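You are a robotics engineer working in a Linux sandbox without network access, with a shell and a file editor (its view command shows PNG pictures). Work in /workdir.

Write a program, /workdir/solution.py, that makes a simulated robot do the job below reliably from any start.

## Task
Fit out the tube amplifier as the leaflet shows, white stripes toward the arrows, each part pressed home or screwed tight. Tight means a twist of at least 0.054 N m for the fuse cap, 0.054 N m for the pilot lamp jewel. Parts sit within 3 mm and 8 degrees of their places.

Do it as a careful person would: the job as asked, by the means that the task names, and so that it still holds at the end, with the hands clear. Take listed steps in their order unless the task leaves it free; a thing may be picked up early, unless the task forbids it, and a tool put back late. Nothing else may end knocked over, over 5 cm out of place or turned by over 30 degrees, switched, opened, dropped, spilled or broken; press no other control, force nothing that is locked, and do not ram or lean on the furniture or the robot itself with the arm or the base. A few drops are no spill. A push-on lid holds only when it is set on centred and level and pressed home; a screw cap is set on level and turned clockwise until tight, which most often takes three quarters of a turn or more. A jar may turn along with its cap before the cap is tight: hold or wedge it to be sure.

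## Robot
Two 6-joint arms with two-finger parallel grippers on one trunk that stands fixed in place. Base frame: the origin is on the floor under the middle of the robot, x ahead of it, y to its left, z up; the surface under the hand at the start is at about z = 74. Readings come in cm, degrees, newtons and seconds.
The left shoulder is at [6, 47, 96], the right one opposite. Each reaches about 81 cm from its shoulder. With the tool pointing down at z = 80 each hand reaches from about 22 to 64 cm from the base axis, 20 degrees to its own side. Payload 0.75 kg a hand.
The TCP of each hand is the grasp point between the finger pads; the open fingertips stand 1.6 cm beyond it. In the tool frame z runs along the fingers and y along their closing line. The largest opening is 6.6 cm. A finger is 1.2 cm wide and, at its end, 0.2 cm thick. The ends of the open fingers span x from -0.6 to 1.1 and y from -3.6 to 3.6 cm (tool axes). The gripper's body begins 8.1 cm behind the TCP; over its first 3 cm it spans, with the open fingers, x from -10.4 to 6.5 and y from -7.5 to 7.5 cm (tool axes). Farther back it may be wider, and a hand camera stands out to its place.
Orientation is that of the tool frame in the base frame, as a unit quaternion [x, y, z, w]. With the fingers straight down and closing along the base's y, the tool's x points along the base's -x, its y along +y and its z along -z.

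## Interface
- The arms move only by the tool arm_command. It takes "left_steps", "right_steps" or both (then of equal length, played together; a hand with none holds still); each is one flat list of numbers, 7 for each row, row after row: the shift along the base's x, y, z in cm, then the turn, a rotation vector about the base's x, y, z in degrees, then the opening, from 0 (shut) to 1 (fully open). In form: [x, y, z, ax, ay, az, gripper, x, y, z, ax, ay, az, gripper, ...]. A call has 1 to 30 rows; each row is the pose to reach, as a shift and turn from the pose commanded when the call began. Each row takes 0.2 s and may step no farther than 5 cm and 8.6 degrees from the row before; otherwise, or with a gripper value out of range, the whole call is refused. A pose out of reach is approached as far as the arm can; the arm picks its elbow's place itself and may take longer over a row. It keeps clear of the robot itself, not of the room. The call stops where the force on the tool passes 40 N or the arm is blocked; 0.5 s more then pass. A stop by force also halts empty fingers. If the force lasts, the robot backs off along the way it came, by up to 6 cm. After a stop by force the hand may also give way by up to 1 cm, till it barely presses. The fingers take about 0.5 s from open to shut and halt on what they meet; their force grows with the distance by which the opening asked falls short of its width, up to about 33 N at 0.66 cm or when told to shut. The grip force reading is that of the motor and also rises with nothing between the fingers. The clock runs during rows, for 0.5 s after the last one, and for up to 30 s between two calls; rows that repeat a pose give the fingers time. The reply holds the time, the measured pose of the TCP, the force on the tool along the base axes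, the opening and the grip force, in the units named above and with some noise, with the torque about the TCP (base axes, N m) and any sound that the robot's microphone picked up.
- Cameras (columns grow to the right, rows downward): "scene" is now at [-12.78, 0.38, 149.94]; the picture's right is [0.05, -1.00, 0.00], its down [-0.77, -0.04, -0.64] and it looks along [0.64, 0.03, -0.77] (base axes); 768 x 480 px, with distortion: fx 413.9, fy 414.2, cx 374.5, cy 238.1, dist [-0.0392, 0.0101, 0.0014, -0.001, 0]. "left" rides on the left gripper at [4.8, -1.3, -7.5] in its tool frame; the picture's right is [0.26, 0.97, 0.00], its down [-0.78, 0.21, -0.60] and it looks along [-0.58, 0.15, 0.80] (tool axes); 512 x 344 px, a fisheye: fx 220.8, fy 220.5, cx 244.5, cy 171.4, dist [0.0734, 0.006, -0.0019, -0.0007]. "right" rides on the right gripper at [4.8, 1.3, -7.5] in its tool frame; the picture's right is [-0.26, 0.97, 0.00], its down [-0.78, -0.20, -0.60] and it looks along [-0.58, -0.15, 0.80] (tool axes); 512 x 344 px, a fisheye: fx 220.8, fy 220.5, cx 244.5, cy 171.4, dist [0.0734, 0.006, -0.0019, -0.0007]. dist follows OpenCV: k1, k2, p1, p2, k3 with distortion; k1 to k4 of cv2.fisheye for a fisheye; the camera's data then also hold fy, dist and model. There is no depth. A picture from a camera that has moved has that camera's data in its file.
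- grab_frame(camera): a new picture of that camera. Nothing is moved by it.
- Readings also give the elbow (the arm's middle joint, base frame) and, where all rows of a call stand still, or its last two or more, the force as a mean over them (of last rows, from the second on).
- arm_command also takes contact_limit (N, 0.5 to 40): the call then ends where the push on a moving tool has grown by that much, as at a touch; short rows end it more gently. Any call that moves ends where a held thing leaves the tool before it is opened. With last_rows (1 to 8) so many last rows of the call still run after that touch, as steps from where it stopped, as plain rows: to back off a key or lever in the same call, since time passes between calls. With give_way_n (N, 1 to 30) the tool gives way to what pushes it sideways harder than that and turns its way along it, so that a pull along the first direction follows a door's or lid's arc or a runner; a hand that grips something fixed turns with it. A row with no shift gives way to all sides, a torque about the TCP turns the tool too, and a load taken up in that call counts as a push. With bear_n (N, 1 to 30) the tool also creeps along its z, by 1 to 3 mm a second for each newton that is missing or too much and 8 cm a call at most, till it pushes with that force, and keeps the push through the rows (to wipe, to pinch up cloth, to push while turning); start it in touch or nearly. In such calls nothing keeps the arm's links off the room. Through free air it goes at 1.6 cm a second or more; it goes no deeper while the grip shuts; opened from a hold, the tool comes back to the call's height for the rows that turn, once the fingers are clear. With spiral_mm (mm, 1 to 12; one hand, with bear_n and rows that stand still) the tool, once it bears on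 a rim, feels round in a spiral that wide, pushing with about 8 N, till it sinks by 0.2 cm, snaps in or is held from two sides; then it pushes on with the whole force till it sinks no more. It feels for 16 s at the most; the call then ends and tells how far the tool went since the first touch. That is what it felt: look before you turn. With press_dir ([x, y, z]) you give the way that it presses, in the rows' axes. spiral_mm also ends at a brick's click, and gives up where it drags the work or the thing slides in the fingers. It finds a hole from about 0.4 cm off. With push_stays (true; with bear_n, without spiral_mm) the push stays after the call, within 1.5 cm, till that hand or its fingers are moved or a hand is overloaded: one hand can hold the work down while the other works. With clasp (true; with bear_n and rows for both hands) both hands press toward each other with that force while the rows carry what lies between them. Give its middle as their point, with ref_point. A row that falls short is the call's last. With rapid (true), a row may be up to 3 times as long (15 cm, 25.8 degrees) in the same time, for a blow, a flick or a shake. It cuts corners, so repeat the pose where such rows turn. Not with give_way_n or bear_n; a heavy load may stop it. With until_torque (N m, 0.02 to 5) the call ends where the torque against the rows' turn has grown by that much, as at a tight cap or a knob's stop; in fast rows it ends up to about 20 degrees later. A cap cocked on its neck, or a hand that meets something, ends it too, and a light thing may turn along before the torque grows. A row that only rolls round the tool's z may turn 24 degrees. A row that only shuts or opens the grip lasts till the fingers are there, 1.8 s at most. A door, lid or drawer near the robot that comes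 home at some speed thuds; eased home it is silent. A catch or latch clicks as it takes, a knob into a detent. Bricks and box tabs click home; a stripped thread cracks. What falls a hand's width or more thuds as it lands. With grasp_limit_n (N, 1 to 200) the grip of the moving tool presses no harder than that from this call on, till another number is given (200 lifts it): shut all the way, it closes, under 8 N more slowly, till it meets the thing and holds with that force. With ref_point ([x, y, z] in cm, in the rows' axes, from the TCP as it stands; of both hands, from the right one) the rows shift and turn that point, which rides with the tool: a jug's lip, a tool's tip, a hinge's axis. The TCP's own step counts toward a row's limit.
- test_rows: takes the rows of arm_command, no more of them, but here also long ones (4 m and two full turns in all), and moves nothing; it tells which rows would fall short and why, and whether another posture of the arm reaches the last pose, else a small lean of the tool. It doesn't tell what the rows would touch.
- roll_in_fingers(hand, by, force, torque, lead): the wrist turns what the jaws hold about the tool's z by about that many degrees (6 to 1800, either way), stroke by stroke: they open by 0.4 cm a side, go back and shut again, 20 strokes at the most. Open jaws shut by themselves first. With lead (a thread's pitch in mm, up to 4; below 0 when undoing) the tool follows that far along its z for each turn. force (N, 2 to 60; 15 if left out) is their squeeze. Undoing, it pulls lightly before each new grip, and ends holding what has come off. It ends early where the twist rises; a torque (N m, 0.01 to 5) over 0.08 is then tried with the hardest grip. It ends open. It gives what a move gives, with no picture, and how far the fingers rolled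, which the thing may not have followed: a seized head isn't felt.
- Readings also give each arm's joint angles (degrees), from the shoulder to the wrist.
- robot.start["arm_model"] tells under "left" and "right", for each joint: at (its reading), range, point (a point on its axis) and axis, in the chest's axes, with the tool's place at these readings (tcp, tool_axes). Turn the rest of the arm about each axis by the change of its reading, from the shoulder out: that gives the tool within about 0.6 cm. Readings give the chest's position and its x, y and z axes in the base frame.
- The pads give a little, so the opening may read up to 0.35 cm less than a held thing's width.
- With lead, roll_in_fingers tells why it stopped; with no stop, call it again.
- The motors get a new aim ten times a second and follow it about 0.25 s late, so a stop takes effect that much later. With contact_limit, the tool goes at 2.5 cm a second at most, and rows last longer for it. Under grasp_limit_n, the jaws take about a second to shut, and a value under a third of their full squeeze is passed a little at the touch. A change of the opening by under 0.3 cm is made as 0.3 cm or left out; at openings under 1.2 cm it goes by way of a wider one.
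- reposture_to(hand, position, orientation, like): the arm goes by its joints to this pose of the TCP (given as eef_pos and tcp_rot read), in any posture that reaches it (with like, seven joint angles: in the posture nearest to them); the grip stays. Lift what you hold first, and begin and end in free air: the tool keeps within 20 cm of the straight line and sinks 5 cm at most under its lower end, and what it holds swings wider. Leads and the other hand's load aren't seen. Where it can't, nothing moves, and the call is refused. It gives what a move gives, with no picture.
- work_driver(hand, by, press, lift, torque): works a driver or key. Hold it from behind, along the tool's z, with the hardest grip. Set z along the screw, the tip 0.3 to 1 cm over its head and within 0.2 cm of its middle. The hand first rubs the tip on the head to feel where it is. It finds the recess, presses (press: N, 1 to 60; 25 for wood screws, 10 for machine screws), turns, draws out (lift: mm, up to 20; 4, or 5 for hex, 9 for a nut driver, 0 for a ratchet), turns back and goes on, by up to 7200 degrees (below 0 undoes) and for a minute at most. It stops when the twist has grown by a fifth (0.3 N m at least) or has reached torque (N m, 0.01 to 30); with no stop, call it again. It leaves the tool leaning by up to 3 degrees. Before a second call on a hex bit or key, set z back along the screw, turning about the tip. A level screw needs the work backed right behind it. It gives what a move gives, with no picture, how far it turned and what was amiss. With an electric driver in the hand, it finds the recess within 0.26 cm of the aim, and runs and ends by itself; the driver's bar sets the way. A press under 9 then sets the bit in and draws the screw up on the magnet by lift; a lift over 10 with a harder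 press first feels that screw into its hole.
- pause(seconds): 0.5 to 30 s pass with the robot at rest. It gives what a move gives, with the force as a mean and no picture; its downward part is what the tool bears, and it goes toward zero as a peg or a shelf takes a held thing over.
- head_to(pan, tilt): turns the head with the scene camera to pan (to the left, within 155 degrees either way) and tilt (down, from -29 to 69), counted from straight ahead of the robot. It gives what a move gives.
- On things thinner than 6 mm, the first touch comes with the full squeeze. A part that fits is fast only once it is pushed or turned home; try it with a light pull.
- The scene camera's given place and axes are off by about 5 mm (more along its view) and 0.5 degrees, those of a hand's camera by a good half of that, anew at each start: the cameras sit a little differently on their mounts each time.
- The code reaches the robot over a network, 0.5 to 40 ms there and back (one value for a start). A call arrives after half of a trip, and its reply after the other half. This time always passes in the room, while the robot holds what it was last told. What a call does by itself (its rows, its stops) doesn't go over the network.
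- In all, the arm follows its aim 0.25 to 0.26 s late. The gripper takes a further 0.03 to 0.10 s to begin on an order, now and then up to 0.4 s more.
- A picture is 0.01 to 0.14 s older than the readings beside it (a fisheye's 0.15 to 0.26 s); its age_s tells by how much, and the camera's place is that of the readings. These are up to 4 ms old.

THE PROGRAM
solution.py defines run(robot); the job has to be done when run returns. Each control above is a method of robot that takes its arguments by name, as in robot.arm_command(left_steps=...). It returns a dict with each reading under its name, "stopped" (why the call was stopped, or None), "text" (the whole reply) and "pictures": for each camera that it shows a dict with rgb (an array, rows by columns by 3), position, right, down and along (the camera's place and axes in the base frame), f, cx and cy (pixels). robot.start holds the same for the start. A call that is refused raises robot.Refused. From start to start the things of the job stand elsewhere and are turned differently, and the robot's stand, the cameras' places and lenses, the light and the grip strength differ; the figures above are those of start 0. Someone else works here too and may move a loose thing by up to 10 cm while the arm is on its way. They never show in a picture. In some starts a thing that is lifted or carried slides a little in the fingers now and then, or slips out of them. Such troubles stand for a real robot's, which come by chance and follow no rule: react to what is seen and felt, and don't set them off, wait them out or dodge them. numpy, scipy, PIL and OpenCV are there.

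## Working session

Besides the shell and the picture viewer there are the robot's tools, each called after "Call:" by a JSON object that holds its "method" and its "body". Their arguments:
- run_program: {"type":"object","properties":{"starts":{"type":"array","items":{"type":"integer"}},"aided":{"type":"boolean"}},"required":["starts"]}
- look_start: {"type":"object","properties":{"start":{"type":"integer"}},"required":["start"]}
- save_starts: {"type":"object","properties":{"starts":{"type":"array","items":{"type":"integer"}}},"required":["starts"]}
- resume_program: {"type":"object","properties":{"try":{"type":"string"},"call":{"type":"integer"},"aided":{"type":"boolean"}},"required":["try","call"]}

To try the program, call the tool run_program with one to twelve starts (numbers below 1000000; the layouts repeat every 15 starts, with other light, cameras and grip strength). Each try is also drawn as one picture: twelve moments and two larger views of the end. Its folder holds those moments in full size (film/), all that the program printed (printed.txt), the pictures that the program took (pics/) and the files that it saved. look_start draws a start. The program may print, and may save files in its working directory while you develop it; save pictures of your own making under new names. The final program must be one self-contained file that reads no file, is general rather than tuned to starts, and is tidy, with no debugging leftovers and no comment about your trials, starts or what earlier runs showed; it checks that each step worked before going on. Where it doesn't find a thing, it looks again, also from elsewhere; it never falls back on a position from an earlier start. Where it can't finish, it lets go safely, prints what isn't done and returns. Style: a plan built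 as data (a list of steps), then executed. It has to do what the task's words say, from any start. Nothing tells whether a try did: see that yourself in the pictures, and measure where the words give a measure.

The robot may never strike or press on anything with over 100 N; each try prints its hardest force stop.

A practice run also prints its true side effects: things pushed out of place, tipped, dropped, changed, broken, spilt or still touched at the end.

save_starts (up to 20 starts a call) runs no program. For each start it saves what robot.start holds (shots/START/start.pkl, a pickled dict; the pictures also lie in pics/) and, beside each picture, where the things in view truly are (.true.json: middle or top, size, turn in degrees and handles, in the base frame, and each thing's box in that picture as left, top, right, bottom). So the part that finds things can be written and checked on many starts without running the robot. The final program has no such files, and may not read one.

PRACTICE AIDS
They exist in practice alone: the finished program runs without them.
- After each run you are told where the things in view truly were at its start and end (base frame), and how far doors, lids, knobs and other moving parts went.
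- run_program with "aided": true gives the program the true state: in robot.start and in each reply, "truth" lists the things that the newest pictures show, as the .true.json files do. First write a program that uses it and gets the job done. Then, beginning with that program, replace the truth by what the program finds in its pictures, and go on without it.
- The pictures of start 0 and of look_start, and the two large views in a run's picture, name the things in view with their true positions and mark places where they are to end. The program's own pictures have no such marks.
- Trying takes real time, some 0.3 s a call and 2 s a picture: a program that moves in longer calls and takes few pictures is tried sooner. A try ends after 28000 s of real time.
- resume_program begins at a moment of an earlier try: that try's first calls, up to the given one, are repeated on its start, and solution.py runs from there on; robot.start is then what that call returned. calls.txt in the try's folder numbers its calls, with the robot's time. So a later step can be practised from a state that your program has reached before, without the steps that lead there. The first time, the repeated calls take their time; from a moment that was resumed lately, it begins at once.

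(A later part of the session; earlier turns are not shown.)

```bash
cd /workdir && sed -n 222,305p src/25_parts.py; cat src/40_room.py src/50_bench.py
```

```text
            local, pieces = local[seen.all(axis=1)], pieces[seen.all(axis=1)]
            if len(pieces) >= 4:
                middles = local.mean(axis=1)
                moves = np.array([picture.project(apply(nudged(frame, 0.01 * step), middles))
                                  - picture.project(apply(frame, middles)) for step in freedom]) / 0.01
                reach = 2.5 * norm(moves, axis=(0, 2)).max() + 2 if stage == 0 else 3
                normals, place, strength = edge_evidence(picture, pieces, min(reach, 40))
                shifts.append(np.sum(moves * normals, axis=2).T)
                places.append(place), strengths.append(strength)
        if not shifts:
            return guess, 0.0, np.eye(len(freedom))
        width = max(place.shape[1] for place in places)
        place, strength = (np.vstack([np.pad(a, ((0, 0), (0, width - a.shape[1]))) for a in arrays])
                           for arrays in (places, strengths))
        shift, change = np.vstack(shifts), np.zeros(len(freedom))
        if stage == 0:
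            change = best_of_many(shift, place, strength, random)
        for blur in (1.0, 0.8, 0.6, 0.6):
            misses = place - (shift @ change)[:, None]
            shares = strength * np.exp(-0.5 * (misses / blur) ** 2)
            weights = shares.sum(axis=1) / (shares.sum(axis=1) + 0.15) / 0.6 ** 2
            pull = np.sum(shares * misses, axis=1) / (shares.sum(axis=1) + 1e-9)
            information = (shift.T * weights) @ shift + np.eye(len(freedom))
            change += np.linalg.solve(information, shift.T @ (weights * pull) - amounts - change)
        amounts += change
    return nudged(guess, amounts @ freedom), shares.max(axis=1).mean(), np.linalg.inv(information)


def best_of_many(shift, place, strength, random):
    """The sizes of the steps at which most edge pieces meet an edge, by ever finer random search."""
    offsets = np.arange(-45, 45.1, EDGE_STEP)
    trials, scatter = np.zeros((1, shift.shape[1])), np.eye(shift.shape[1]) * 1.2
    order = np.argsort(-strength, axis=1)[:, :16]
    place, strength = np.take_along_axis(place, order, 1), np.take_along_axis(strength, order, 1)
    coarse = max(1.0, 0.2 * np.median(norm(shift, axis=1)))
    for blur in np.geomspace(coarse, 0.7, 4):
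        likely = np.max(strength[..., None] * np.exp(-0.5 * ((place[..., None] - offsets) / blur) ** 2), axis=1)
        trials = np.vstack([trials, trials[random.integers(len(trials), size=2500)]
                            + random.normal(size=(2500, len(scatter))) @ scatter.T])
        index = np.clip(np.round((trials @ shift.T - offsets[0]) / EDGE_STEP), 0, len(offsets) - 1).astype(int)
        scores = likely[np.arange(len(shift)), index].sum(axis=1) - 0.4 * np.sum(trials ** 2, axis=1)
        trials = trials[np.argsort(-scores)[:40]]
        scatter = np.linalg.cholesky(np.linalg.inv(shift.T @ shift / len(shift) / (0.5 * blur) ** 2
                                                   + 6 * np.eye(len(scatter))))
    return trials[0]


def level_freedom(spread):
    return spread * np.eye(6)[:2]


STRIPE_WIDTH = 0.45


def find_stripe(kind, frame, picture, others=()):
    """By how much a part's frame has to turn for its stripe to face -y, how sure that is, and how distinct."""
    radius, low, high, weights = kind.stripe
    eye = apply(inverse(frame), picture.pose[:3, 3])
    aside = rad(np.arange(-84, 85))
    angles, heights = np.meshgrid(np.arctan2(eye[1], eye[0]) + aside, np.linspace(low, high, 10))
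    points = apply(frame, np.stack([radius * np.cos(angles), radius * np.sin(angles), heights], -1))
    pixels = picture.project(points)
    seen = picture.inside(pixels) & ~hidden_by(picture, points, others)
    seen &= aside ** 2 < np.arccos(min(1, radius / np.hypot(eye[0], eye[1]))) ** 2
    shade = np.log(picture.read(pixels, picture.rgb) + 12) @ weights
    count = seen.sum(axis=0)
    profile = np.where(count >= 4, np.sum(shade * seen, axis=0) / np.maximum(count, 1), np.nan)
    half = round(np.degrees(STRIPE_WIDTH / 2 / radius))
    smooth = np.pad(np.convolve(profile, np.ones(half | 1) / (half | 1), "same"), 2 * half, constant_values=np.nan)
    smooth[2 * half:2 * half + half // 2] = smooth[-2 * half - half // 2:] = np.nan

    def shifted(share):
        return smooth[round((2 + share) * half):][:len(aside)]

    rise, fall = shifted(-0.45) - shifted(-1.55), shifted(0.45) - shifted(1.55)
    scores = np.nan_to_num((rise + fall + 2 * np.minimum(rise, fall)) / 4, nan=-9)
    best = np.argmax(scores)
    near = np.arange(max(0, best - half), min(len(aside), best + half + 1))
    shares = np.clip(scores[near] - 0.6 * scores[best], 0, None)
    if scores[best] <= 0 or scores[near].min() < -8 and scores[max(0, best - 3):best + 4].min() < -8:
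        return 0.0, np.inf, 0.0
    middle = np.average(aside[near], weights=shares)
    spread = norm(eye - [0, 0, low]) / picture.focal[0] * 0.4 / radius / np.cos(middle)
    return wrap(angles[0, 0] - aside[0] + middle + np.pi / 2), spread, scores[best]
# ---------------------------------------------------------------- what the hands must keep clear of

def box_points(low, high, step):
    """Points on the faces of a box."""
    grid = np.stack(np.meshgrid(*[np.linspace(a, b, int((b - a) / step) + 2) for a, b in zip(low, high)]), -1)
    grid = grid.reshape(-1, 3)
    return grid[np.any(np.isclose(grid, low) | np.isclose(grid, high), axis=1)]


def finger_surface():
    """Points on the finger on the +y side, with the fingers shut."""
    table, points = np.array(FINGER_SECTIONS)[::-1], []
    for z in (1.6, 1.1, 0.5, -0.2, -1, -1.9, -2.8, -3.8, -4.8, -5.7, -6.6):
        x0, x1, y0, y1 = (np.interp(z, table[:, 0], column) for column in table[:, 1:].T)
        points += [(x, y, z) for x in np.linspace(x0, x1, int((x1 - x0) / 0.9) + 2) for y in (y0, y1)]
    return np.array(points)


FINGER = finger_surface()
HAND_BODY = np.vstack([box_points((-2.3, -7.7, -10), (2.3, 7.7, -7.4), 1.5),
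                       box_points((2.3, -2.8, -10.5), (6.6, 2.8, -6.8), 1.5),
                       box_points((-12, -2.6, -14), (-5.5, 2.6, -9.0), 1.8),
                       box_points((-4, -4.5, -23), (4, 4.5, -10), 2.7)])


LEEWAY = np.r_[[0.25] * 2 * len(FINGER), [0.6] * len(HAND_BODY)]


def hand_points(opening):
    finger = FINGER + [0, opening / 2, 0]
    return np.vstack([finger, finger * [1, -1, 1], HAND_BODY])


def hull_points(kind):
    return np.vstack([circle(kind.radius_at(z) if z else kind.hull[0][0], z) for z in np.linspace(0, kind.height, 7)])


def outside(across, above):
    return np.where((across > 0) & (above > 0), np.hypot(across, above), np.maximum(across, above))


FLOOR_SLACK = 0.6


class Room:
    """The obstacles: upright posts (x, y, radius, top) and blocks (frame, half sizes, top).

    bounds holds the corners of the ground that the job's things take up; other things may stand beyond.
    """

    def __init__(self, posts, blocks, bounds):
        self.posts, self.blocks, self.bounds = np.array(posts, float).reshape(-1, 4), blocks, bounds

    def gaps(self, points):
        """How far each point is from the nearest obstacle."""
        gaps = points[:, 2] - TABLE_Z + FLOOR_SLACK
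        low, high = points.min(axis=0) - 5, points.max(axis=0) + 5
        posts = self.posts[np.all((self.posts[:, :2] > low[:2]) & (self.posts[:, :2] < high[:2]), axis=1)
                           & (self.posts[:, 3] > low[2])]
        if len(posts):
            across = np.hypot(points[:, :1] - posts[:, 0], points[:, 1:2] - posts[:, 1]) - posts[:, 2]
            gaps = np.minimum(gaps, outside(across, points[:, 2:] - posts[:, 3]).min(axis=1))
        for frame, half, top in self.blocks:
            if top > low[2]:
                local = abs((points[:, :2] - frame[:2, 3]) @ frame[:2, :2]) - half
                gaps = np.minimum(gaps, outside(outside(*local.T), points[:, 2] - top))
        return gaps

    def trespass(self, points):
        """How deep points reach into where a leaflet may lean (behind) or other work may lie (beside)."""
        (_, right), (back, left), height = *self.bounds, points[:, 2] - TABLE_Z
        behind = points[:, 0] - back - 2.5 - 0.25 * height
        beside = np.minimum(np.maximum(right - points[:, 1], points[:, 1] - left) - 4, 13 - height)
        return max(0.0, behind.max(), beside.max())


# ---------------------------------------------------------------- what stands where

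GROUND = (np.array([18.0, -60.0]), (62, 120), 0.3)  # the corner, size and step of the grid that is searched
FIXTURES = ([(place, 1.7) for place in OCTALS] + [(place, 1.3) for place in NOVALS] + [(place, 0.3) for place in SHAFTS]
            + [(FUSE_HOLDER, 0.65), ((*FUSE_HOLDER[:2], 1.0), 1.1), ((*LAMP[:2], 1.2), 0.6)])
TRANSFORMERS = ((0, 8.4, 0), (17.5, 3.0), PLATE_Z + 6.7)


@dataclass(eq=False)
class Part:
    kind: Kind
    frame: np.ndarray
    sightings: list = field(default_factory=list)  # of its stripe: the frame's yaw, its spread, the strength
    fitted: bool = False

    @property
    def place(self):
        return self.frame[:3, 3]

    def posts(self):
        heights = np.linspace(self.kind.height - 0.05, 0, 16)
        radii = np.maximum.accumulate(self.kind.radius_at(heights - heights[-2] / 2))
        return [(*apply(self.frame, [0, 0, z])[:2], radius, self.place[2] + z)
                for z, radius, above in zip(heights, radii, np.r_[-1, radii]) if radius > above + 0.02]

    def sight_stripe(self, picture, others):
        turn, spread, strength = find_stripe(self.kind, self.frame, picture, others)
        if strength > 0.04 and spread < rad(4):
            self.sightings.append((yaw_of(self.frame) + turn, spread, strength))
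            self.frame = pose(self.place, rot_z(self.stripe()[0]))

    def stripe(self):
        """The yaw that most sightings of the stripe speak for, and by what lead over any other."""
        if not self.sightings:
            return yaw_of(self.frame), 0.0
        yaws, spreads, strengths = np.array(self.sightings).T
        agree = abs(wrap(yaws - yaws[:, None])) < rad(9)
        support = agree @ strengths
        best = np.argmax(support)
        yaw = yaws[best] + np.average(wrap(yaws - yaws[best]), weights=agree[best] * strengths / spreads ** 2)
        return yaw, support[best] - np.max(support[~agree[best]], initial=0)


class Bench:
    """What is known of the chassis, the racks and the parts."""

    def __init__(self):
        self.chassis, self.racks, self.parts, self.bounds = None, {}, [], None

    def others(self, part):
        return [other for other in self.parts if other is not part]

    def waiting(self, kind):
        return [part for part in self.parts if part.kind is kind and not part.fitted]

    def room(self, without=None):
        posts = [(*apply(self.chassis, place)[:2], radius, PLATE_Z + place[2]) for place, radius in FIXTURES]
        posts += [post for part in self.others(without) for post in part.posts()]
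        blocks = [(self.chassis, CHASSIS_HALF, PLATE_Z - FLOOR_SLACK),
                  (self.chassis @ pose(TRANSFORMERS[0]), *TRANSFORMERS[1:])]
        blocks += [(frame, half, RACK_Z - FLOOR_SLACK) for frame, half in self.racks.values()]
        return Room(posts, blocks, self.bounds)

    def taken(self, places):
        """Which level places lie under the chassis or a rack."""
        return np.any([np.all(abs((places - frame[:2, 3]) @ frame[:2, :2]) < half, axis=-1)
                       for frame, half in [(self.chassis, CHASSIS_HALF), *self.racks.values()]], axis=0)

    def find_rack(self, picture, number):
        """Find a rack by the pattern of the parts in it, and add these."""
        (half, members), (corner, size, step) = RACKS[number], GROUND
        places = corner + step * np.indices(np.round(np.array(size) / step).astype(int)).transpose(1, 2, 0)
        maps = {kind: np.clip(probe_map(picture, kind.probe, kind.stand, *GROUND), 0, 1.1) for kind in dict(members)}
        free = ~self.taken(places)
        for _ in range(4):
            frame, _ = best_placing([(maps[kind] * free, place) for kind, place in members], corner, step,
                                    rad(np.arange(0, 360, 3)))
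            parts, fits = [Part(kind, pose(apply(frame, [*place, kind.stand]))) for kind, place in members], []
            for part in parts:
                part.frame, fit, _ = fit_part(part.kind, part.frame, [picture], level_freedom(0.3),
                                              [other for other in parts if other is not part], RACK_Z)
                fits.append(fit / part.kind.clarity)
            if np.mean(fits) > 0.75:
                self.racks[number] = frame, half
                self.parts += parts
                return
            free &= norm(places - frame[:2, 3], axis=-1) > 10

    def find_loose(self, picture, kind):
        """Add the parts of a kind that stand on the table and are not known yet."""
        corner, _, step = GROUND
        missing, found = LOOSE_PARTS[kind] - sum(part.kind is kind for part in self.parts), []
        for place, strength in peaks(probe_map(picture, kind.probe, kind.stand, *GROUND), corner, step, 0.25):
            if missing and len(found) < 8 and not (self.taken(place) or any(norm(place - part.place[:2]) < 2 for part in self.parts)):
                frame, fit, _ = fit_part(kind, pose([*place, kind.stand]), [picture], level_freedom(0.25), self.parts)
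                found.append((strength * fit ** 2, fit, frame))
        for _, fit, frame in sorted(found, key=lambda entry: -entry[0])[:missing]:
            if fit > 0.85 * kind.clarity:
                self.parts.append(Part(kind, frame))

    def search(self, picture):
        """Add what a picture shows of the things that are missing; tells whether all are known now."""
        for number in range(len(RACKS)):
            if number not in self.racks:
                self.find_rack(picture, number)
        for kind in LOOSE_PARTS:
            self.find_loose(picture, kind)
        self.mark_bounds()
        return len(self.parts) == sum(LOOSE_PARTS.values()) + sum(len(members) for _, members in RACKS)

    def mark_bounds(self):
        corners = [apply(frame, [x * half[0], y * half[1], 0]) for x in (-1, 1) for y in (-1, 1)
                   for frame, half in [(self.chassis, CHASSIS_HALF), *self.racks.values()]]
        places = np.array(corners + [part.place for part in self.parts])[:, :2]
        self.bounds = places.min(axis=0), places.max(axis=0)

    def locate(self, part, pictures, spread):
        """Improve the place of a standing part from close pictures; False if they don't show it there."""
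        floor = RACK_Z if part.kind.stand > TABLE_Z else 0.0
        frame, fit, _ = fit_part(part.kind, part.frame, pictures, level_freedom(spread), self.others(part), floor)
        if fit < 0.6 * part.kind.clarity:
            return False
        part.frame = frame
        return True

    def chassis_in(self, picture):
        """Where a hand's picture shows the chassis; None if too little of it is in sight."""
        fix = fix_on_chassis(picture, inverse(self.chassis) @ picture.pose, 0.12, rad(0.25), others=self.parts)
        return None if fix is None else picture.pose @ inverse(fix.camera)
```

```bash
cd /workdir && cat src/60_planning.py src/80_plan.py dev/trace.py dev/harness.py dev/state.py
```

```text
# ---------------------------------------------------------------- choosing grips and ways

LEANS, HEADINGS = rad(np.arange(-12, 67, 6)), rad(np.arange(-180, 180, 6))
HEADING_STEP = HEADINGS[1] - HEADINGS[0]
TWIST_COST = 3.0


@dataclass
class Grip:
    """How a hand takes an upright part: at which height over its foot, with what lean and heading."""
    kind: Kind
    height: float
    lean: float
    heading: float

    @property
    def pad(self):
        """The point of the tool that lies on the part's axis."""
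        return np.array([0.08 if self.kind.fastening == "screw" else 0.3, 0.0, 1.0])

    @property
    def width(self):
        return 2 * self.kind.radius_at(self.height)

    @property
    def opening(self):
        return self.width + 1.2

    @property
    def clear(self):
        """How far the hand has to rise to be clear of the part."""
        return self.kind.height - self.height + 2.2

    def tool(self, foot, turn=0.0):
        return tool_pose(foot + self.height * UP, self.heading + turn, self.lean) @ pose(-self.pad)


def awkwardness(arm, room, tool, opening, rise):
    """How badly a tool pose, entered from rise above, suits the arm and the room; infinite where it won't do."""
    joints = arm.joints_for(tool)
    if joints is None:
        return np.inf
    elbow, roll, pitch, spin = np.degrees(joints[2:])
    if elbow < 35 or pitch < 15 or abs(roll) > 110 or abs(spin) > 155 or arm.joints_for(raised(tool, rise)) is None:
        return np.inf
    points = apply(tool, hand_points(opening))
    gap = np.min(room.gaps(points) - LEEWAY)
    if gap < 0:
        return np.inf
    return (max(0, 3 - elbow / 20) ** 2 + max(0, 2.6 - pitch / 15) ** 2 + (roll / 70) ** 2
            + max(0, 1.6 - 2.5 * gap) ** 2 + (room.trespass(points) / 1.5) ** 2)


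def grip_at(kind, index):
    height, lean, heading = index
    return Grip(kind, kind.grips[height], LEANS[lean], HEADINGS[heading % len(HEADINGS)])


def grip_costs(arm, room, kind, foot):
    """The awkwardness of all grips of a part that stands on foot, by height, lean and heading."""
    costs = np.zeros((len(kind.grips), len(LEANS), len(HEADINGS)))
    for index in np.ndindex(costs.shape):
        grip = grip_at(kind, index)
        rise = max(grip.clear, kind.rim - kind.home + 3)
        costs[index] = (awkwardness(arm, room, grip.tool(foot), grip.opening, rise)
                        + ((grip.lean - kind.lean) / rad(40)) ** 2)
    return costs


def cheapest(costs):
    index = np.unravel_index(np.argmin(costs), costs.shape)
    return costs[index], index


def swept(costs, steps):
    """The worst cost on the way from each heading to the one so many steps on."""
    return np.max([np.roll(costs, -step, axis=2) for step in range(min(0, steps), max(0, steps) + 1)], axis=0)


@dataclass
class Move:
    """Taking a part with a grip and turning it by an angle: on the way to its seat, or only where it stands."""
    cost: float
    part: Part
    grip: Grip
    turn: float
    in_place: bool = False


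def plan_move(part, at_part, at_seat, seat):
    """The best next move for a part, from the costs of the grips where it stands and at its seat."""
    kind, count = part.kind, len(HEADINGS)
    if not kind.stripe:
        cost, index = cheapest(at_part + at_seat.min(axis=2, keepdims=True))
        return Move(cost, part, grip_at(kind, index), HEADINGS[np.argmin(at_seat[index[:2]])] - HEADINGS[index[2]])
    turn = wrap(yaw_of(seat) - yaw_of(part.frame))
    needed = round(turn / HEADING_STEP)
    direct = [cheapest(at_part + np.roll(at_seat, -steps, axis=2)) for steps in range(count)]
    moves = [Move(direct[needed % count][0], part, grip_at(kind, direct[needed % count][1]), turn)]
    further = np.arange(-count // 2, count // 2)
    for steps in [*range(-24, -1), *range(2, 25)]:
        cost, index = cheapest(swept(at_part, steps))
        rest = min(direct[(needed - steps - more) % count][0] + (2 * TWIST_COST + abs(more) if more else 0)
                   for more in further)
        moves.append(Move(TWIST_COST + 0.5 * cost + rest, part, grip_at(kind, index), steps * HEADING_STEP, True))
    return min(moves, key=lambda move: move.cost)


def plumb_line(arm, tool, level):
    """The joints along a tool pose's plumb line, from there up to a level or as far as the arm gets."""
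    line = []
    for rise in np.arange(0, max(level - tool[2, 3], 0) + 1.99, 2):
        joints = arm.joints_for(raised(tool, rise))
        if joints is None:
            break
        line.append(joints)
    return line


def find_way(arm, room, goal, points):
    """Three legs of joints that bring points of the tool clear of the room to a pose: up, across and down."""
    start, best = arm.tool, (-np.inf, None)
    for level in np.arange(max(start[2, 3], goal[2, 3]), 110, 2):
        up, down = plumb_line(arm, start, level) or [arm.joints], plumb_line(arm, goal, level)[::-1]
        if not down:
            raise Trouble(f"the {arm.side} arm can't reach there")
        shares = np.linspace(0, 1, 3 + int(norm(difference(goal, start) * [1, 1, 0, 10, 10, 10]) / 2))[:, None]
        for tuck in rad([0, 12, 24]):
            across = up[-1] + shares * (down[0] - up[-1]) + tuck * np.sin(np.pi * shares) * [0, -1, 1.3, 0, -0.3, 0]
            wanted = np.minimum(2.2, 0.8 + 0.7 * np.minimum(np.arange(len(across)), np.arange(len(across))[::-1]))
            spare = np.inf
            for joints, gap in zip(across, wanted):
                placed = apply(arm.tool_at(joints), points)
                spare = min(spare, room.gaps(placed).min() - gap, 1.5 - room.trespass(placed) if gap > 2 else np.inf)
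                if spare < best[0]:
                    break
            if spare >= 0:
                return up, list(across), down
            best = max(best, (spare, (up, list(across), down)), key=lambda entry: entry[0])
    if best[0] < -1.0:
        raise Trouble(f"there is no free way for the {arm.side} arm")
    return best[1]


# ---------------------------------------------------------------- the plan
# The leaflet's steps in their order; within a step, the far seats come first.

PLAN = [
    ("power tubes", [(POWER, OCTALS[3]), (POWER, OCTALS[2]), (POWER, OCTALS[1]), (POWER, OCTALS[0])]),
    ("rectifier and capacitors", [(RECTIFIER, OCTALS[4]), (CAPACITOR, OCTALS[5]), (CAPACITOR, OCTALS[6])]),
    ("fuse and preamp tubes", [(FUSE, FUSE_HOLDER), (PREAMP, NOVALS[2]), (PREAMP, NOVALS[1]), (PREAMP, NOVALS[0])]),
    ("fuse cap and shields", [(FUSE_CAP, FUSE_HOLDER), (SHIELD, NOVALS[2]), (SHIELD, NOVALS[1]), (SHIELD, NOVALS[0])]),
    ("jewel and knobs", [(JEWEL, LAMP), (KNOB, SHAFTS[0]), (KNOB, SHAFTS[1]), (KNOB, SHAFTS[2])]),
]
TRIES = 3


def execute(fitter, steps):
    """Work through the steps; tells what could not be done."""
    undone = []
    for title, kind, spot in steps:
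        for attempt in range(TRIES):
            try:
                fitter.fit(kind, spot)
                break
            except Trouble as trouble:
                print(f"{title}: {trouble}")
                fitter.recover()
        else:
            undone.append(f"{kind.name} at {spot[:2]}")
    return undone


def run(robot):
    fitter = Fitter(robot)
    fitter.set_up()
    fitter.survey()
    undone = execute(fitter, [(title, kind, spot) for title, fittings in PLAN for kind, spot in fittings])
    for arm in fitter.arms:
        fitter.park(arm)
    print("Not done: " + "; ".join(undone) if undone else "All parts are fitted.")

# ---- development tracing (never part of the final program)
import pickle as _pk, base64 as _b64, copy as _copy
KINDS=(POWER,RECTIFIER,CAPACITOR,PREAMP,FUSE,FUSE_CAP,SHIELD,JEWEL,KNOB)
def kind_named(n): return [k for k in KINDS if k.name==n][0]
TN={POWER:'power',RECTIFIER:'rectif',CAPACITOR:'capac',PREAMP:'preamp',SHIELD:'shield',KNOB:'knob',FUSE:'fuse',FUSE_CAP:'fuse cap',JEWEL:'jewel'}
class _P(_pk.Pickler):
    def persistent_id(s,o):
        if isinstance(o,Kind): return ('kind',o.name)
        if isinstance(o,type) and o.__name__ in('Fitter','Bench','Part','Arm','Load','Grip','Move','Picture'): return ('class',o.__name__)
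        if type(o).__name__=='_Rec': return ('robot',0)
def freeze(o):
    import io; f=io.BytesIO(); _P(f,2).dump(o); return f.getvalue()
def thaw(b,robot=None):
    import io; u=_pk.Unpickler(io.BytesIO(b))
    class U(_pk.Unpickler):
        def persistent_load(s,i): return kind_named(i[1]) if i[0]=='kind' else globals()[i[1]] if i[0]=='class' else robot
    return U(io.BytesIO(b)).load()
F=None
def snap(tag):
    for a in F.arms: a.reply={**a.reply,'pictures':{},'truth':None}
    F.robot.note('snap',(tag,freeze(F)))
def say(*a): print('[%d]'%F.robot.n,*a)
def truth_local(kind,near):
    """true foot place in the chassis frame, yaw, tilt"""
    T=F.robot.truth or []; c=[t for t in T if 'chassis' in t['name']]
    if c: F.true_c=pose([*c[0]['centre'][:2],PLATE_Z],rot_z(rad(c[0]['yaw'])))
    if not hasattr(F,'true_c'): return ''
    w=apply(F.true_c,near); ts=[t for t in T if TN[kind] in t['name'] and norm(np.array(t['centre'][:2])-w[:2])<3]
    if not ts: return ''
    t=ts[0]; l=apply(inverse(F.true_c),[*t['centre'][:2],t['foot_top_z'][0]])
    return 'TRUE d %s yaw %.0f tilt %s'%(l-near,np.degrees(wrap(rad(t['yaw'])-yaw_of(F.true_c))),t['tilt'])
def _wrap(cls,name,before=None,after=None):
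    old=getattr(cls,name) if cls else globals()[name]
    def new(*a,**k):
        if before: before(*a,**k)
        r=old(*a,**k)
        if after: after(r,*a,**k)
        return r
    if cls: setattr(cls,name,new)
    else: globals()[name]=new
FITS=[]; FIXES=[]
def _init(r,s,robot):
    global F; F=s
def loc(frame,C=None):
    L=inverse(F.bench.chassis if C is None else C)@frame
    return '%s yaw %.1f tilt %s'%(L[:3,3],np.degrees(yaw_of(L)),np.degrees(L[:2,2]).round(1))
def _fit(s,kind,spot): say('=====',kind.name,spot[:2],'clock %.0f'%s.arms[0].reply['clock'] if 0 else ''); snap(('fit',kind.name,spot))
def _choose(r,s,kind,seat):
    a,m=r; g=m.grip; say('choose',a.side,m.part.place,'cost %.1f h %.1f lean %.0f head %.0f turn %.0f'%(m.cost,g.height,*np.degrees([g.lean,g.heading,m.turn])),'TWIST'*m.in_place)
def _locate(r,s,part,pictures,spread):
    L=inverse(s.chassis)@part.frame; say(' locate',len(pictures),r,'%.2f'%FITS[-1][1],part.place[:2],truth_local(part.kind,L[:3,3]))
    F.robot.note('locate',(part.kind.name,part.frame,r,FITS[-1][1]))
def _stripe(r,kind,frame,p,others=()):
    y=np.degrees(wrap(yaw_of(frame)+r[0]-yaw_of(F.bench.chassis))); say('  stripe %.1f sd %.1f s %.2f'%(y,np.degrees(r[1]),r[2]))
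    F.robot.note('stripe',(kind.name,frame,r,[(o.kind.name,o.frame) for o in others]))
def _view(r,s,arm,foot_level=None):
    l=s.loads[arm]; W=arm.tool@l.held; L=inverse(r)@W
    say(' view',foot_level and round(foot_level,2),'fits %.2f %.2f'%(FITS[-2][1],FITS[-1][1]),'moved',W[:3,3]-apply(arm.tool,l.taken[:3,3]),'marks',FIXES[-1] and FIXES[-1].marks,difference(r@pose(L[:3,3]),s.bench.chassis@pose(L[:3,3]))[:3],'at',loc(W,r),truth_local(l.part.kind,L[:3,3]))
    F.robot.note('view',(l.part.kind.name,W,arm.tool@l.taken,r,FITS[-2][:2],FITS[-1][:2]))
def _lower(r,a,tool,point,*x,**k): say(' lower h %.2f off'%r,(apply(a.tool,point)-apply(tool,point))[:2],'rot',np.degrees(difference(a.tool,tool)[3:]).round(1),'F',a.force)
def _press(r,a,point,*x,**k): say(' pressed',loc(a.tool@F.loads[a].held),a.sounds)
def _check(r,s,arm,part): say(' END',truth_local(part.kind,apply(inverse(s.bench.chassis),part.place)))
_wrap(Fitter,'__init__',None,_init); _wrap(Fitter,'fit',_fit); _wrap(Fitter,'choose',None,_choose); _wrap(Bench,'locate',None,_locate)
_wrap(None,'fit_part',None,lambda r,*a,**k:FITS.append(r)); _wrap(None,'fix_on_chassis',None,lambda r,*a,**k:FIXES.append(r)); _wrap(None,'find_stripe',None,_stripe)
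_wrap(Fitter,'view_load',None,_view); _wrap(Arm,'lower',None,_lower); _wrap(Arm,'press',None,_press); _wrap(Fitter,'check',None,_check)
_wrap(Fitter,'take',None,lambda r,s,arm,part,grip:say(' took opening %.2f of %.2f'%(arm.opening,grip.width),'pad off',apply(arm.tool,grip.pad)-part.place-grip.height*UP))
_wrap(Fitter,'fasten',lambda s,arm:snap(('fasten',arm.side)))
_wrap(Fitter,'survey',None,lambda r,s:say('survey',len(s.bench.parts),s.bench.chassis[:2,3],[(p.kind.name[:6],p.place[:2].round(1).tolist()) for p in s.bench.parts if p.kind in LOOSE_PARTS and not p.fitted]))
_wrap(Arm,'look',None,lambda r,a:F.robot.note('look',(a.side,r.pose,r.hands)))
def resumed(robot):
    global F; F=thaw(_b64.b64decode(STATE),robot)
    for a in F.arms: a.take(robot.start)
    return F
STEPS=[(t,k,s) for t,fs in PLAN for k,s in fs]


# ---- development harness
import pickle as _pickle, traceback as _tb, time as _time, zlib as _zlib
np.set_printoptions(precision=2,suppress=True,linewidth=200)
class _Rec:
    def __init__(s,r):
        s._r=r; s.start=r.start; s.Refused=r.Refused; s.n=0; s.truth=r.start.get('truth'); s.f=open('log.pkl','wb'); s._put('start',{},r.start)
    def _put(s,name,kw,rep):
        rep=dict(rep); rep['pictures']={c:{**p,'rgb':None} for c,p in rep.get('pictures',{}).items()}
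        _pickle.dump((s.n,name,kw,rep),s.f); s.f.flush()
    def note(s,name,obj): _pickle.dump((s.n,'note:'+name,None,obj),s.f); s.f.flush()
    def __getattr__(s,name):
        def f(**kw):
            s.n+=1; rep=getattr(s._r,name)(**kw); s._put(name,kw,rep)
            if name!='grab_frame' and extras(rep).replace('stops so far','').count(':')>int('stops so far' in rep['text']) and 'truth' not in extras(rep): print('   [%d]'%s.n,extras(rep)[:300])
            if 'truth' in rep: s.truth=rep['truth']
            return rep
        return f
    def __reduce__(s): return (int,())
def extras(rep):
    std=('eef_pos','tcp_rot','wrist_force','moment','opening','finger_force','joint angles','elbow','chest','head pan','clock','joints allow','mean force')
    return ' | '.join(l for l in rep['text'].split('\n') if not any(k in l.split(':')[0] for k in std))
_run=run
def run(robot):
    r=_Rec(robot); t=_time.time()
    try: _run(r)
    except Exception: _tb.print_exc(file=__import__('sys').stdout)
    print('real time %.0f, cpu %.0f, calls %d'%(_time.time()-t,_time.process_time(),r.n))
import sys,pickle,base64; sys.path.insert(0,'/workdir/dev')
from logs import load
S=[(n,r) for n,nm,k,r in load(sys.argv[1]) if nm=='note:snap']
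if len(sys.argv)<3: print([(n,r[0]) for n,r in S])
else: open('/workdir/dev/st.py','w').write('STATE=%r\n'%base64.b64encode([r for n,r in S if n==int(sys.argv[2])][-1][1]))
```

```bash
cd /workdir && cat src/70_fitter.py dev/logs.py
```

```text
# ---------------------------------------------------------------- doing the job

PARKED = (22.0, 51.0, 105.0)
HEAD_VIEWS = [(0, 48), (18, 52), (-18, 52), (0, 38)]  # pan and tilt in degrees
CALIBRATION_VIEWS = [  # the left tool's place in the chassis frame, its heading and lean in degrees
    ((-10, -6, 15), -20, 10), ((-8, -7, 12), -55, 5), ((-4, -9, 11), -45, 35), ((-13, -6, 12), 10, 30),
    ((-16, -4, 12), -30, -10), ((-15, -6, 11), -75, 20), ((-8, -9, 9), -10, 10), ((-12, -8, 15), -35, 40)]
SEARCH_VIEWS = [((28, 34, 99), 0), ((30, 12, 99), 0), ((46, 36, 101), 0), ((48, 30, 101), -50)]  # place, heading
SURE_STRIPE = 0.2
HOPS = [(0, 0), (0, 0), (1, 0), (-1, 0), (0, 1), (0, -1), (2, 0), (-2, 0), (1, 1), (-1, -1), (1, -1), (-1, 1)]


@dataclass
class Load:
    """A part in a hand: its pose in the tool frame as first known and as last seen, and where it came from."""
    part: Part
    grip: Grip
    taken: np.ndarray
    held: np.ndarray
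    origin: np.ndarray

    @property
    def foot(self):
        return self.held[:3, 3]


def checked(moved, arm):
    if not moved:
        raise Trouble(f"the {arm.side} arm was stopped: {arm.reply['stopped']}")


class Fitter:
    """The robot at the bench."""

    def __init__(self, robot):
        self.robot, self.bench = robot, Bench()
        self.arms = [Arm(robot, side) for side in SHOULDERS]
        self.loads = {}

    # ------------------------------------------------------------ getting about

    def travel(self, arm, goal, opening=None):
        """Bring the tool, with what it holds, to a pose from above."""
        load = self.loads.get(arm)
        points = hand_points(max(arm.opening, opening or 0))
        if load:
            points = np.vstack([points, apply(load.held, hull_points(load.part.kind))])
        up, across, down = find_way(arm, self.bench.room(load and load.part), goal, points)
        checked(arm.follow(up[1:] + across + down, 2, opening), arm)

    def park(self, arm):
        goal = tool_pose(np.multiply(PARKED, [1, arm.sign, 1]), 0)
        if norm(arm.tool[:3, 3] - goal[:3, 3]) > 5:
            self.travel(arm, goal)

    def clear_for(self, arm):
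        for other in self.arms:
            if other is not arm:
                self.park(other)

    # ------------------------------------------------------------ looking round

    def scene(self, pan, tilt):
        self.robot.head_to(pan=pan, tilt=tilt)
        return Picture(self.robot.grab_frame(camera="scene")["pictures"]["scene"])

    def set_up(self):
        """Find the chassis, and calibrate both arms on it."""
        bench, views = self.bench, []
        for arm in self.arms:
            arm.swing_to(arm.joints_for(tool_pose(np.multiply(PARKED, [1, arm.sign, 1]), 0)))
        for view in HEAD_VIEWS:
            if bench.chassis is None:
                bench.chassis = find_chassis(self.scene(*view))
        if bench.chassis is None:
            raise Trouble("the chassis is not to be seen")
        for arm in self.arms:
            home, count = arm.tool, 0
            arm.line_to(tool_pose([42, 24 * arm.sign, 99], 0, rad(15)))
            for place, heading, lean in CALIBRATION_VIEWS:
                tool = tool_pose(apply(bench.chassis, np.multiply(place, [arm.sign, 1, 1])),
                                 arm.sign * rad(heading), rad(lean))
                while arm.joints_for(tool) is None:
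                    tool[:2, 3] += 0.02 * (SHOULDERS[arm.side] - tool[:3, 3])[:2]
                checked(arm.line_to(tool, rest=2), arm)
                picture = arm.look()
                fix = fix_on_chassis(picture, inverse(bench.chassis) @ picture.pose, 1.0, rad(3), 2.0 if count else 3.5)
                if fix is not None:
                    views.append((arm, picture.joints, fix))
                    bench.chassis, count = calibrate(views, bench.chassis), count + 1
            arm.line_to(raised(arm.tool, 4), home)
            if count < 5:
                raise Trouble(f"the {arm.side} hand's camera can't make out the chassis")

    def survey(self):
        """Look for the parts that are not fitted yet: with the head, and if need be with the hands."""
        bench = self.bench
        for arm in self.arms:
            self.park(arm)
        bench.parts = [part for part in bench.parts if part.fitted or part.kind not in LOOSE_PARTS]
        for view in HEAD_VIEWS:
            picture = self.scene(*view)
            fix = fix_on_chassis(picture, inverse(bench.chassis) @ picture.pose, 0.5, rad(0.6), 2.0, bench.parts)
            if fix is not None:
                picture.pose = bench.chassis @ fix.camera
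            if bench.search(picture):
                return
        for arm, (place, heading) in itertools.product(self.arms, SEARCH_VIEWS):
            self.clear_for(arm)
            self.travel(arm, tool_pose(np.multiply(place, [1, arm.sign, 1]), arm.sign * rad(heading), rad(-10)))
            if bench.search(arm.look()):
                return

    def stripe_view(self, arm, part, heading):
        """A tool pose from which the camera sees a part's stripe band closely along a heading; None if none."""
        room, (radius, low, high, _) = self.bench.room(), part.kind.stripe
        ahead = rot_z(heading)[:, 0]
        band = part.place + (low + high) / 2 * UP - radius * ahead
        for distance, slope, askew in itertools.product((12, 14, 16, 18, 21, 24), rad([42, 52, 32, 62]), rad([12, 26])):
            tool = tool_pose([0, 0, 0], heading, rad(54) - slope + askew)
            eye = band + distance * (np.sin(slope) * UP - np.cos(slope) * ahead)
            tool[:3, 3] = eye - tool[:3, :3] @ arm.camera_in_tool()[:3, 3]
            sight = np.linspace(band - 0.3 * ahead, eye, 20)
            if room.gaps(sight[2:]).min() > 0.2 and awkwardness(arm, room, raised(tool, -1), FULL_OPENING, 6) < 8:
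                return tool
        return None

    def inspect(self, arm, part):
        """Look at a part from ever new sides till its stripe is found; its neighbours' are noted on the way."""
        for heading in rad([0, -45, 45, -85, 85, -20, 20, -120, 120]):
            if part.stripe()[1] > SURE_STRIPE:
                return
            tool = self.stripe_view(arm, part, heading)
            if tool is not None:
                self.travel(arm, tool, FULL_OPENING)
                picture = arm.look()
                for other in self.bench.waiting(part.kind):
                    if self.bench.locate(other, [picture], 0.4):
                        other.sight_stripe(picture, self.bench.others(other))

    # ------------------------------------------------------------ taking a part

    def take(self, arm, part, grip):
        """Grip a standing part."""
        self.travel(arm, raised(grip.tool(part.place), grip.clear), grip.opening)
        pictures = [arm.look()]
        if not self.bench.locate(part, pictures, 0.5):
            raise Trouble(f"the {part.kind.name} is not where it was")
        tool = grip.tool(part.place)
        arm.settle(raised(tool, grip.clear - 0.5), grip.pad, across=0.25, height=0.6, tries=3)
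        checked(arm.line_to(raised(tool, 1.0), pace=0.8, rest=2), arm)
        pictures.append(arm.look())
        if not self.bench.locate(part, pictures[1:], 0.15) or not self.bench.locate(part, pictures, 0.1):
            raise Trouble(f"the {part.kind.name} is not between the fingers")
        tool = grip.tool(part.place)
        arm.settle(raised(tool, 0.8), grip.pad, across=0.15, height=0.45, tries=3)
        arm.lower(tool, grip.pad, 0.0, 0.45)
        arm.settle(tool, grip.pad, across=0.12, height=0.2, tries=3)
        arm.set_grip(0)
        if not -0.5 < arm.opening - grip.width < 0.3:
            raise Trouble(f"the fingers did not close on the {part.kind.name}")
        held = inverse(arm.tool) @ part.frame
        held[1, 3] = 0.0
        held[:3, :3] = rot_vec(np.cross(held[:3, 2], held[:3, 2] * [1, 0, 1])) @ held[:3, :3]
        self.loads[arm] = Load(part, grip, held, held, part.frame)

    def lift(self, arm, height):
        checked(arm.line_to(raised(arm.tool, height), pace=0.7, rest=2), arm)

    def view_load(self, arm, foot_level=None):
        """See how the part lies in the hand. foot_level is the height over the top plate at which it stands.

        Tells where the picture shows the chassis.
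        """
        load, picture = self.loads[arm], arm.look()
        kind, tool = load.part.kind, picture.tool
        chassis = self.bench.chassis_in(picture)
        chassis = self.bench.chassis if chassis is None else chassis
        guess, across = tool @ load.taken, tool[:3, 1]
        axis = guess[:3, 2]
        ahead, pivot = np.cross(across, axis), -load.grip.height * axis
        rise = 1.0
        if foot_level is not None:
            ray = apply(guess, [0, 0, kind.height / 2]) - picture.pose[:3, 3]
            excess = apply(inverse(chassis), guess[:3, 3])[2] - foot_level
            guess, rise = nudged(guess, np.r_[-excess * ray / min(ray[2], -0.5 * norm(ray)), 0, 0, 0]), 0.2

        def fit(slide, tilt):
            tilts = [rad(tilt) * across, rad(0.7) * ahead]
            return fit_part(kind, guess, [picture], [np.r_[shift, 0, 0, 0] for shift in
                                                     (0.1 * across, slide * ahead, rise * slide * axis)]
                            + [np.r_[np.cross(turn, pivot), turn] for turn in tilts], self.bench.others(load.part))

        (frame, score, _), (slid, slid_score, _) = fit(0.08, 0.8), fit(0.4, 6)
        if slid_score > score + 0.1:
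            frame, score, load.taken = slid, slid_score, inverse(tool) @ slid
        if score < 0.5 * kind.clarity:
            raise Trouble(f"the {kind.name} is not to be seen in the hand")
        if kind.stripe:
            turn, spread, strength = find_stripe(kind, frame, picture, self.bench.others(load.part))
            if strength > 0.3 and spread < rad(3):
                frame, load.taken = frame @ pose(turn=rot_z(turn)), load.taken @ pose(turn=rot_z(turn))
        load.held = inverse(tool) @ frame
        return chassis

    def let_go(self, arm):
        """Open the fingers and rise clear of the part, which stays as it stands."""
        load = self.loads.pop(arm)
        frame = arm.tool @ load.held
        load.part.frame = pose(frame[:3, 3], rot_z(yaw_of(frame)))
        arm.set_grip(load.grip.opening)
        self.lift(arm, load.grip.clear)

    def put_back(self, arm, turn=0.0):
        """Stand the held part where it came from, turned by an angle."""
        load = self.loads[arm]
        part, origin = load.part, load.origin
        tool = load.grip.tool(origin[:3, 3], turn)
        tool[:3, 3] += origin[:3, 3] - apply(tool, load.foot)
        if norm(apply(arm.tool, load.foot) - origin[:3, 3]) > 1:
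            self.travel(arm, raised(tool, 3.5))
            arm.settle(raised(tool, 2.8), load.foot)
        arm.lower(tool, load.foot, 0.0)
        self.let_go(arm)
        part.frame[:3, 3] = origin[:3, 3]
        part.sightings = [(yaw_of(part.frame), rad(3), 0.5 * SURE_STRIPE)]

    def twist(self, arm, angle):
        """Turn the held part about its upright axis."""
        axis = pose(apply(arm.tool, self.loads[arm].foot))
        count = int(abs(angle) / rad(8)) + 1
        checked(arm.line_to(*[axis @ pose(turn=rot_z(angle * (i + 1) / count)) @ inverse(axis) @ arm.tool
                              for i in range(count)], pace=0.7, rest=2), arm)

    # ------------------------------------------------------------ fitting a part

    def insert(self, arm, seat):
        """Lower the held part into a seat, a pose in the chassis frame; on meeting the rim, aim anew."""
        load = self.loads[arm]
        kind = load.part.kind
        depth = kind.rim - kind.home
        self.travel(arm, raised(self.bench.chassis @ seat @ inverse(load.held), depth + 2.5))
        chassis = self.view_load(arm)
        tool = chassis @ seat @ inverse(load.held)
        if awkwardness(arm, self.room_at(seat, load.part), tool, load.grip.width, 0) == np.inf:
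            raise Trouble(f"the {kind.name} can't be fitted with this grip")
        checked(arm.line_to(raised(tool, depth + 1.2), pace=0.5, rest=2), arm)
        arm.settle(raised(tool, depth + 1.0), load.foot, across=0.2, tries=2)
        chassis = self.view_load(arm)
        for hop in HOPS:
            tool = chassis @ seat @ inverse(load.held)
            tool[:2, 3] += 0.12 * rot_z(load.grip.heading)[:2, :2] @ hop
            arm.settle(raised(tool, depth + 0.7), load.foot)
            height = arm.lower(tool, load.foot, depth - 0.1, max(0.35, depth / 10))
            if height < 0.55 * depth:
                return
            arm.relax()
            chassis = self.view_load(arm, kind.home + height)
            self.lift(arm, depth + 1.1 - height)
        raise Trouble(f"the {kind.name} does not find its seat")

    def room_at(self, seat, part):
        """The room as it is for a hand at a seat."""
        return self.bench.room(part)

    def fasten(self, arm):
        load = self.loads[arm]
        if load.part.kind.fastening == "snap":
            arm.press(load.foot, 35)
            if not arm.heard("snap", "click"):
                raise Trouble(f"the {load.part.kind.name} does not snap in")
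        elif load.part.kind.fastening == "screw":
            self.screw(arm)

    def screw(self, arm):
        pass

    def choose(self, kind, seat):
        """The arm and the move by which a part of this kind gets to its seat most easily."""
        bench, best = self.bench, (None, Move(np.inf, None, None, 0))
        parts = bench.waiting(kind)
        if not parts:
            raise Trouble(f"no {kind.name} is to be seen")
        for arm in sorted(self.arms, key=lambda arm: norm(SHOULDERS[arm.side] - parts[0].place)):
            if best[1].cost < np.inf:
                break
            self.clear_for(arm)
            for part in parts if kind.stripe else []:
                self.inspect(arm, part)
            at_seat = grip_costs(arm, bench.room(), kind, raised(seat, kind.let_go)[:3, 3])
            for part in parts:
                move = plan_move(part, grip_costs(arm, bench.room(part), kind, part.place), at_seat, seat)
                best = min(best, (arm, move), key=lambda entry: entry[1].cost)
        if best[0] is None:
            raise Trouble(f"no {kind.name} can be brought to its place")
        return best

    def fit(self, kind, spot):
        """Fit a part of a kind at a spot of the chassis."""
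        seat = pose([*spot[:2], kind.home])
        for _ in range(4):
            arm, move = self.choose(kind, self.bench.chassis @ seat)
            self.take(arm, move.part, move.grip)
            if not move.in_place:
                break
            self.lift(arm, 0.3)
            self.twist(arm, move.turn)
            self.put_back(arm, move.turn)
        else:
            raise Trouble(f"the {kind.name} can't be turned to suit")
        if not kind.stripe:
            seat = seat @ pose(turn=rot_z(yaw_of(move.part.frame) + move.turn - yaw_of(self.bench.chassis)))
        self.lift(arm, 3.0)
        arm.sounds.clear()
        self.insert(arm, raised(seat, kind.let_go))
        self.fasten(arm)
        self.let_go(arm)
        move.part.frame, move.part.fitted = self.bench.chassis @ seat, True
        self.check(arm, move.part)

    def check(self, arm, part):
        arm.look()

    def recover(self):
        """After trouble: put back what the hands hold, and look round anew."""
        for arm in self.arms:
            arm.relax()
            if arm in self.loads and arm.opening < 0.5 * self.loads[arm].grip.width:
                self.loads.pop(arm)
            if arm in self.loads:
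                self.lift(arm, 2)
                self.put_back(arm)
            elif arm.grip == 0:
                arm.set_grip(4.0)
        self.survey()


import sys,pickle,glob,os; sys.path.insert(0,'/workdir/dev')
from lib import *; from mont import mont
np.set_printoptions(precision=2,suppress=True,linewidth=220)
def load(run):
    f=open(f'/workdir/runs/{run}/log.pkl','rb'); out=[]
    while True:
        try: out.append(pickle.load(f))
        except EOFError: return out
def picfiles(run,cam):
    return sorted(glob.glob(f'/workdir/runs/{run}/pics/*_{cam}.png'),key=lambda a:int(os.path.basename(a).split('_')[0]))
def pictures(run,log=None):
    """call number -> Picture"""
    log=log or load(run); out={}; fs={c:picfiles(run,c) for c in ('left','right','scene')}; k={c:0 for c in fs}
    if not log[0][3]['pictures']:
        for c in fs: k[c]=len(fs[c])-sum(c in r.get('pictures',{}) for n,nm,kw,r in log if not nm.startswith('note'))
    for n,name,kw,rep in log:
        if name.startswith('note'): continue
        if 'left_eef_pos' in rep: last=rep
        for c,p in rep.get('pictures',{}).items():
            if k[c]>=len(fs[c]): continue
            out[(n,c) if name=='start' else n]=(c,p,fs[c][k[c]],last); k[c]+=1
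    return out
def getpic(e):
    c,p,f=e[:3]; P=Picture({**p,'rgb':cv2.imread(f)[...,::-1]}); P.cam=c; P.file=f; return P
def readpose(rep,h): return pose(rep[h+'_eef_pos'],Rotation.from_quat(rep[h+'_tcp_rot']).as_matrix())
class FakeRobot:
    def __init__(s,start): s.start=start
def arms_of(log,n=None):
    st=[r for k,nm,kw,r in log if nm=='note:state' and (n is None or k<=n)][-1]; arms={}
    for s in st[0]:
        a=arms[s]=Arm.__new__(Arm); a.side=s; a.sign=1 if s=='left' else -1
        a.errors,a.mount,a.aim,a.way=st[0][s][:4]; a.sounds=[]; a.take(log[0][3])
    return (arms,)+tuple(st[1:])
def posed(e,arms):
    p=getpic(e); a=arms[p.cam]; a.take(e[3]); p.joints=a.joints; p.opening=a.opening; p.tool=a.tool_at(p.joints); p.pose=p.tool@a.camera_in_tool(); p.hands=[(p.tool,p.opening)]; return p
def canvas(p,s=3,gamma=0.7):
    im=np.clip(255*(p.rgb[...,::-1]/255.)**gamma,0,255).astype(np.uint8); return cv2.resize(im,None,fx=s,fy=s,interpolation=cv2.INTER_CUBIC)
def draw(im,px,s=3,col=(0,255,0),closed=False):
    cv2.polylines(im,[np.round(((np.asarray(px)+.5)*s-.5)*16).astype(np.int32)],closed,col,1,cv2.LINE_AA,4)
def ring(r,z,n=40):
    a=np.linspace(0,2*np.pi,n); return np.c_[r*np.cos(a),r*np.sin(a),z+0*a]
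def truth_at(log,n):
    return [r for k,nm,kw,r in log if k<=n and not nm.startswith('note') and 'truth' in r][-1]['truth']

def crop(im,p,pt,half,s):
    u,v=p.project(np.array(pt,float)); u=int(np.clip(u*s,0,im.shape[1]));v=int(np.clip(v*s,0,im.shape[0])); im=cv2.copyMakeBorder(im,half,half,half,half,0); return im[v:v+2*half,u:u+2*half].copy()
def overlay(p,kind,F,s=5,half=200,gamma=0.75,both=False):
    im=canvas(p,s,gamma); raw=im.copy(); pcs=apply(F,edges_of(kind,apply(inverse(F),p.pose[:3,3])))
    hid=np.zeros(len(pcs),bool)
    for t,o in p.hands: hid|=behind_fingers(p,pcs,t,o).any(axis=1)
    for c,h in zip(pcs,hid): draw(im,p.project(c[1:3]),s,(0,0,255) if h else (0,255,0))
    c=apply(F,[0,0,kind.height/2])
    return np.hstack([crop(raw,p,c,half,s),crop(im,p,c,half,s)]) if both else crop(im,p,c,half,s)

from types import SimpleNamespace as NS
KINDS={k.name:k for k in (POWER,RECTIFIER,CAPACITOR,PREAMP,FUSE,FUSE_CAP,SHIELD,JEWEL,KNOB)}
TN={POWER:'power',RECTIFIER:'rectif',CAPACITOR:'capac',PREAMP:'preamp',SHIELD:'shield',KNOB:'knob',FUSE:'fuse',FUSE_CAP:'fuse cap',JEWEL:'jewel'}
class Run:
    def __init__(s,run):
        s.name=run=run if '_' in run else [os.path.basename(r) for r in glob.glob('/workdir/runs/*_start'+run)][-1]
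        s.log=load(run); s.P=pictures(run,s.log); s.looks={n:r for n,nm,k,r in s.log if nm=='note:look'}
        s.replies={n:r for n,nm,k,r in s.log if not nm.startswith('note')}
    def notes(s,name): return [(n,r) for n,nm,k,r in s.log if nm=='note:'+name]
    def pic(s,n):
        p=getpic(s.P[n])
        if n in s.looks: _,p.pose,p.hands=s.looks[n]; p.tool,p.opening=p.hands[0]
        return p
    def truth(s,n,kind,place):
        ts=[t for t in s.replies[n].get('truth',[]) if TN[kind] in t['name'] and norm(np.array(t['centre'][:2])-place[:2])<2.5]
        return ts[0] if ts else None
```

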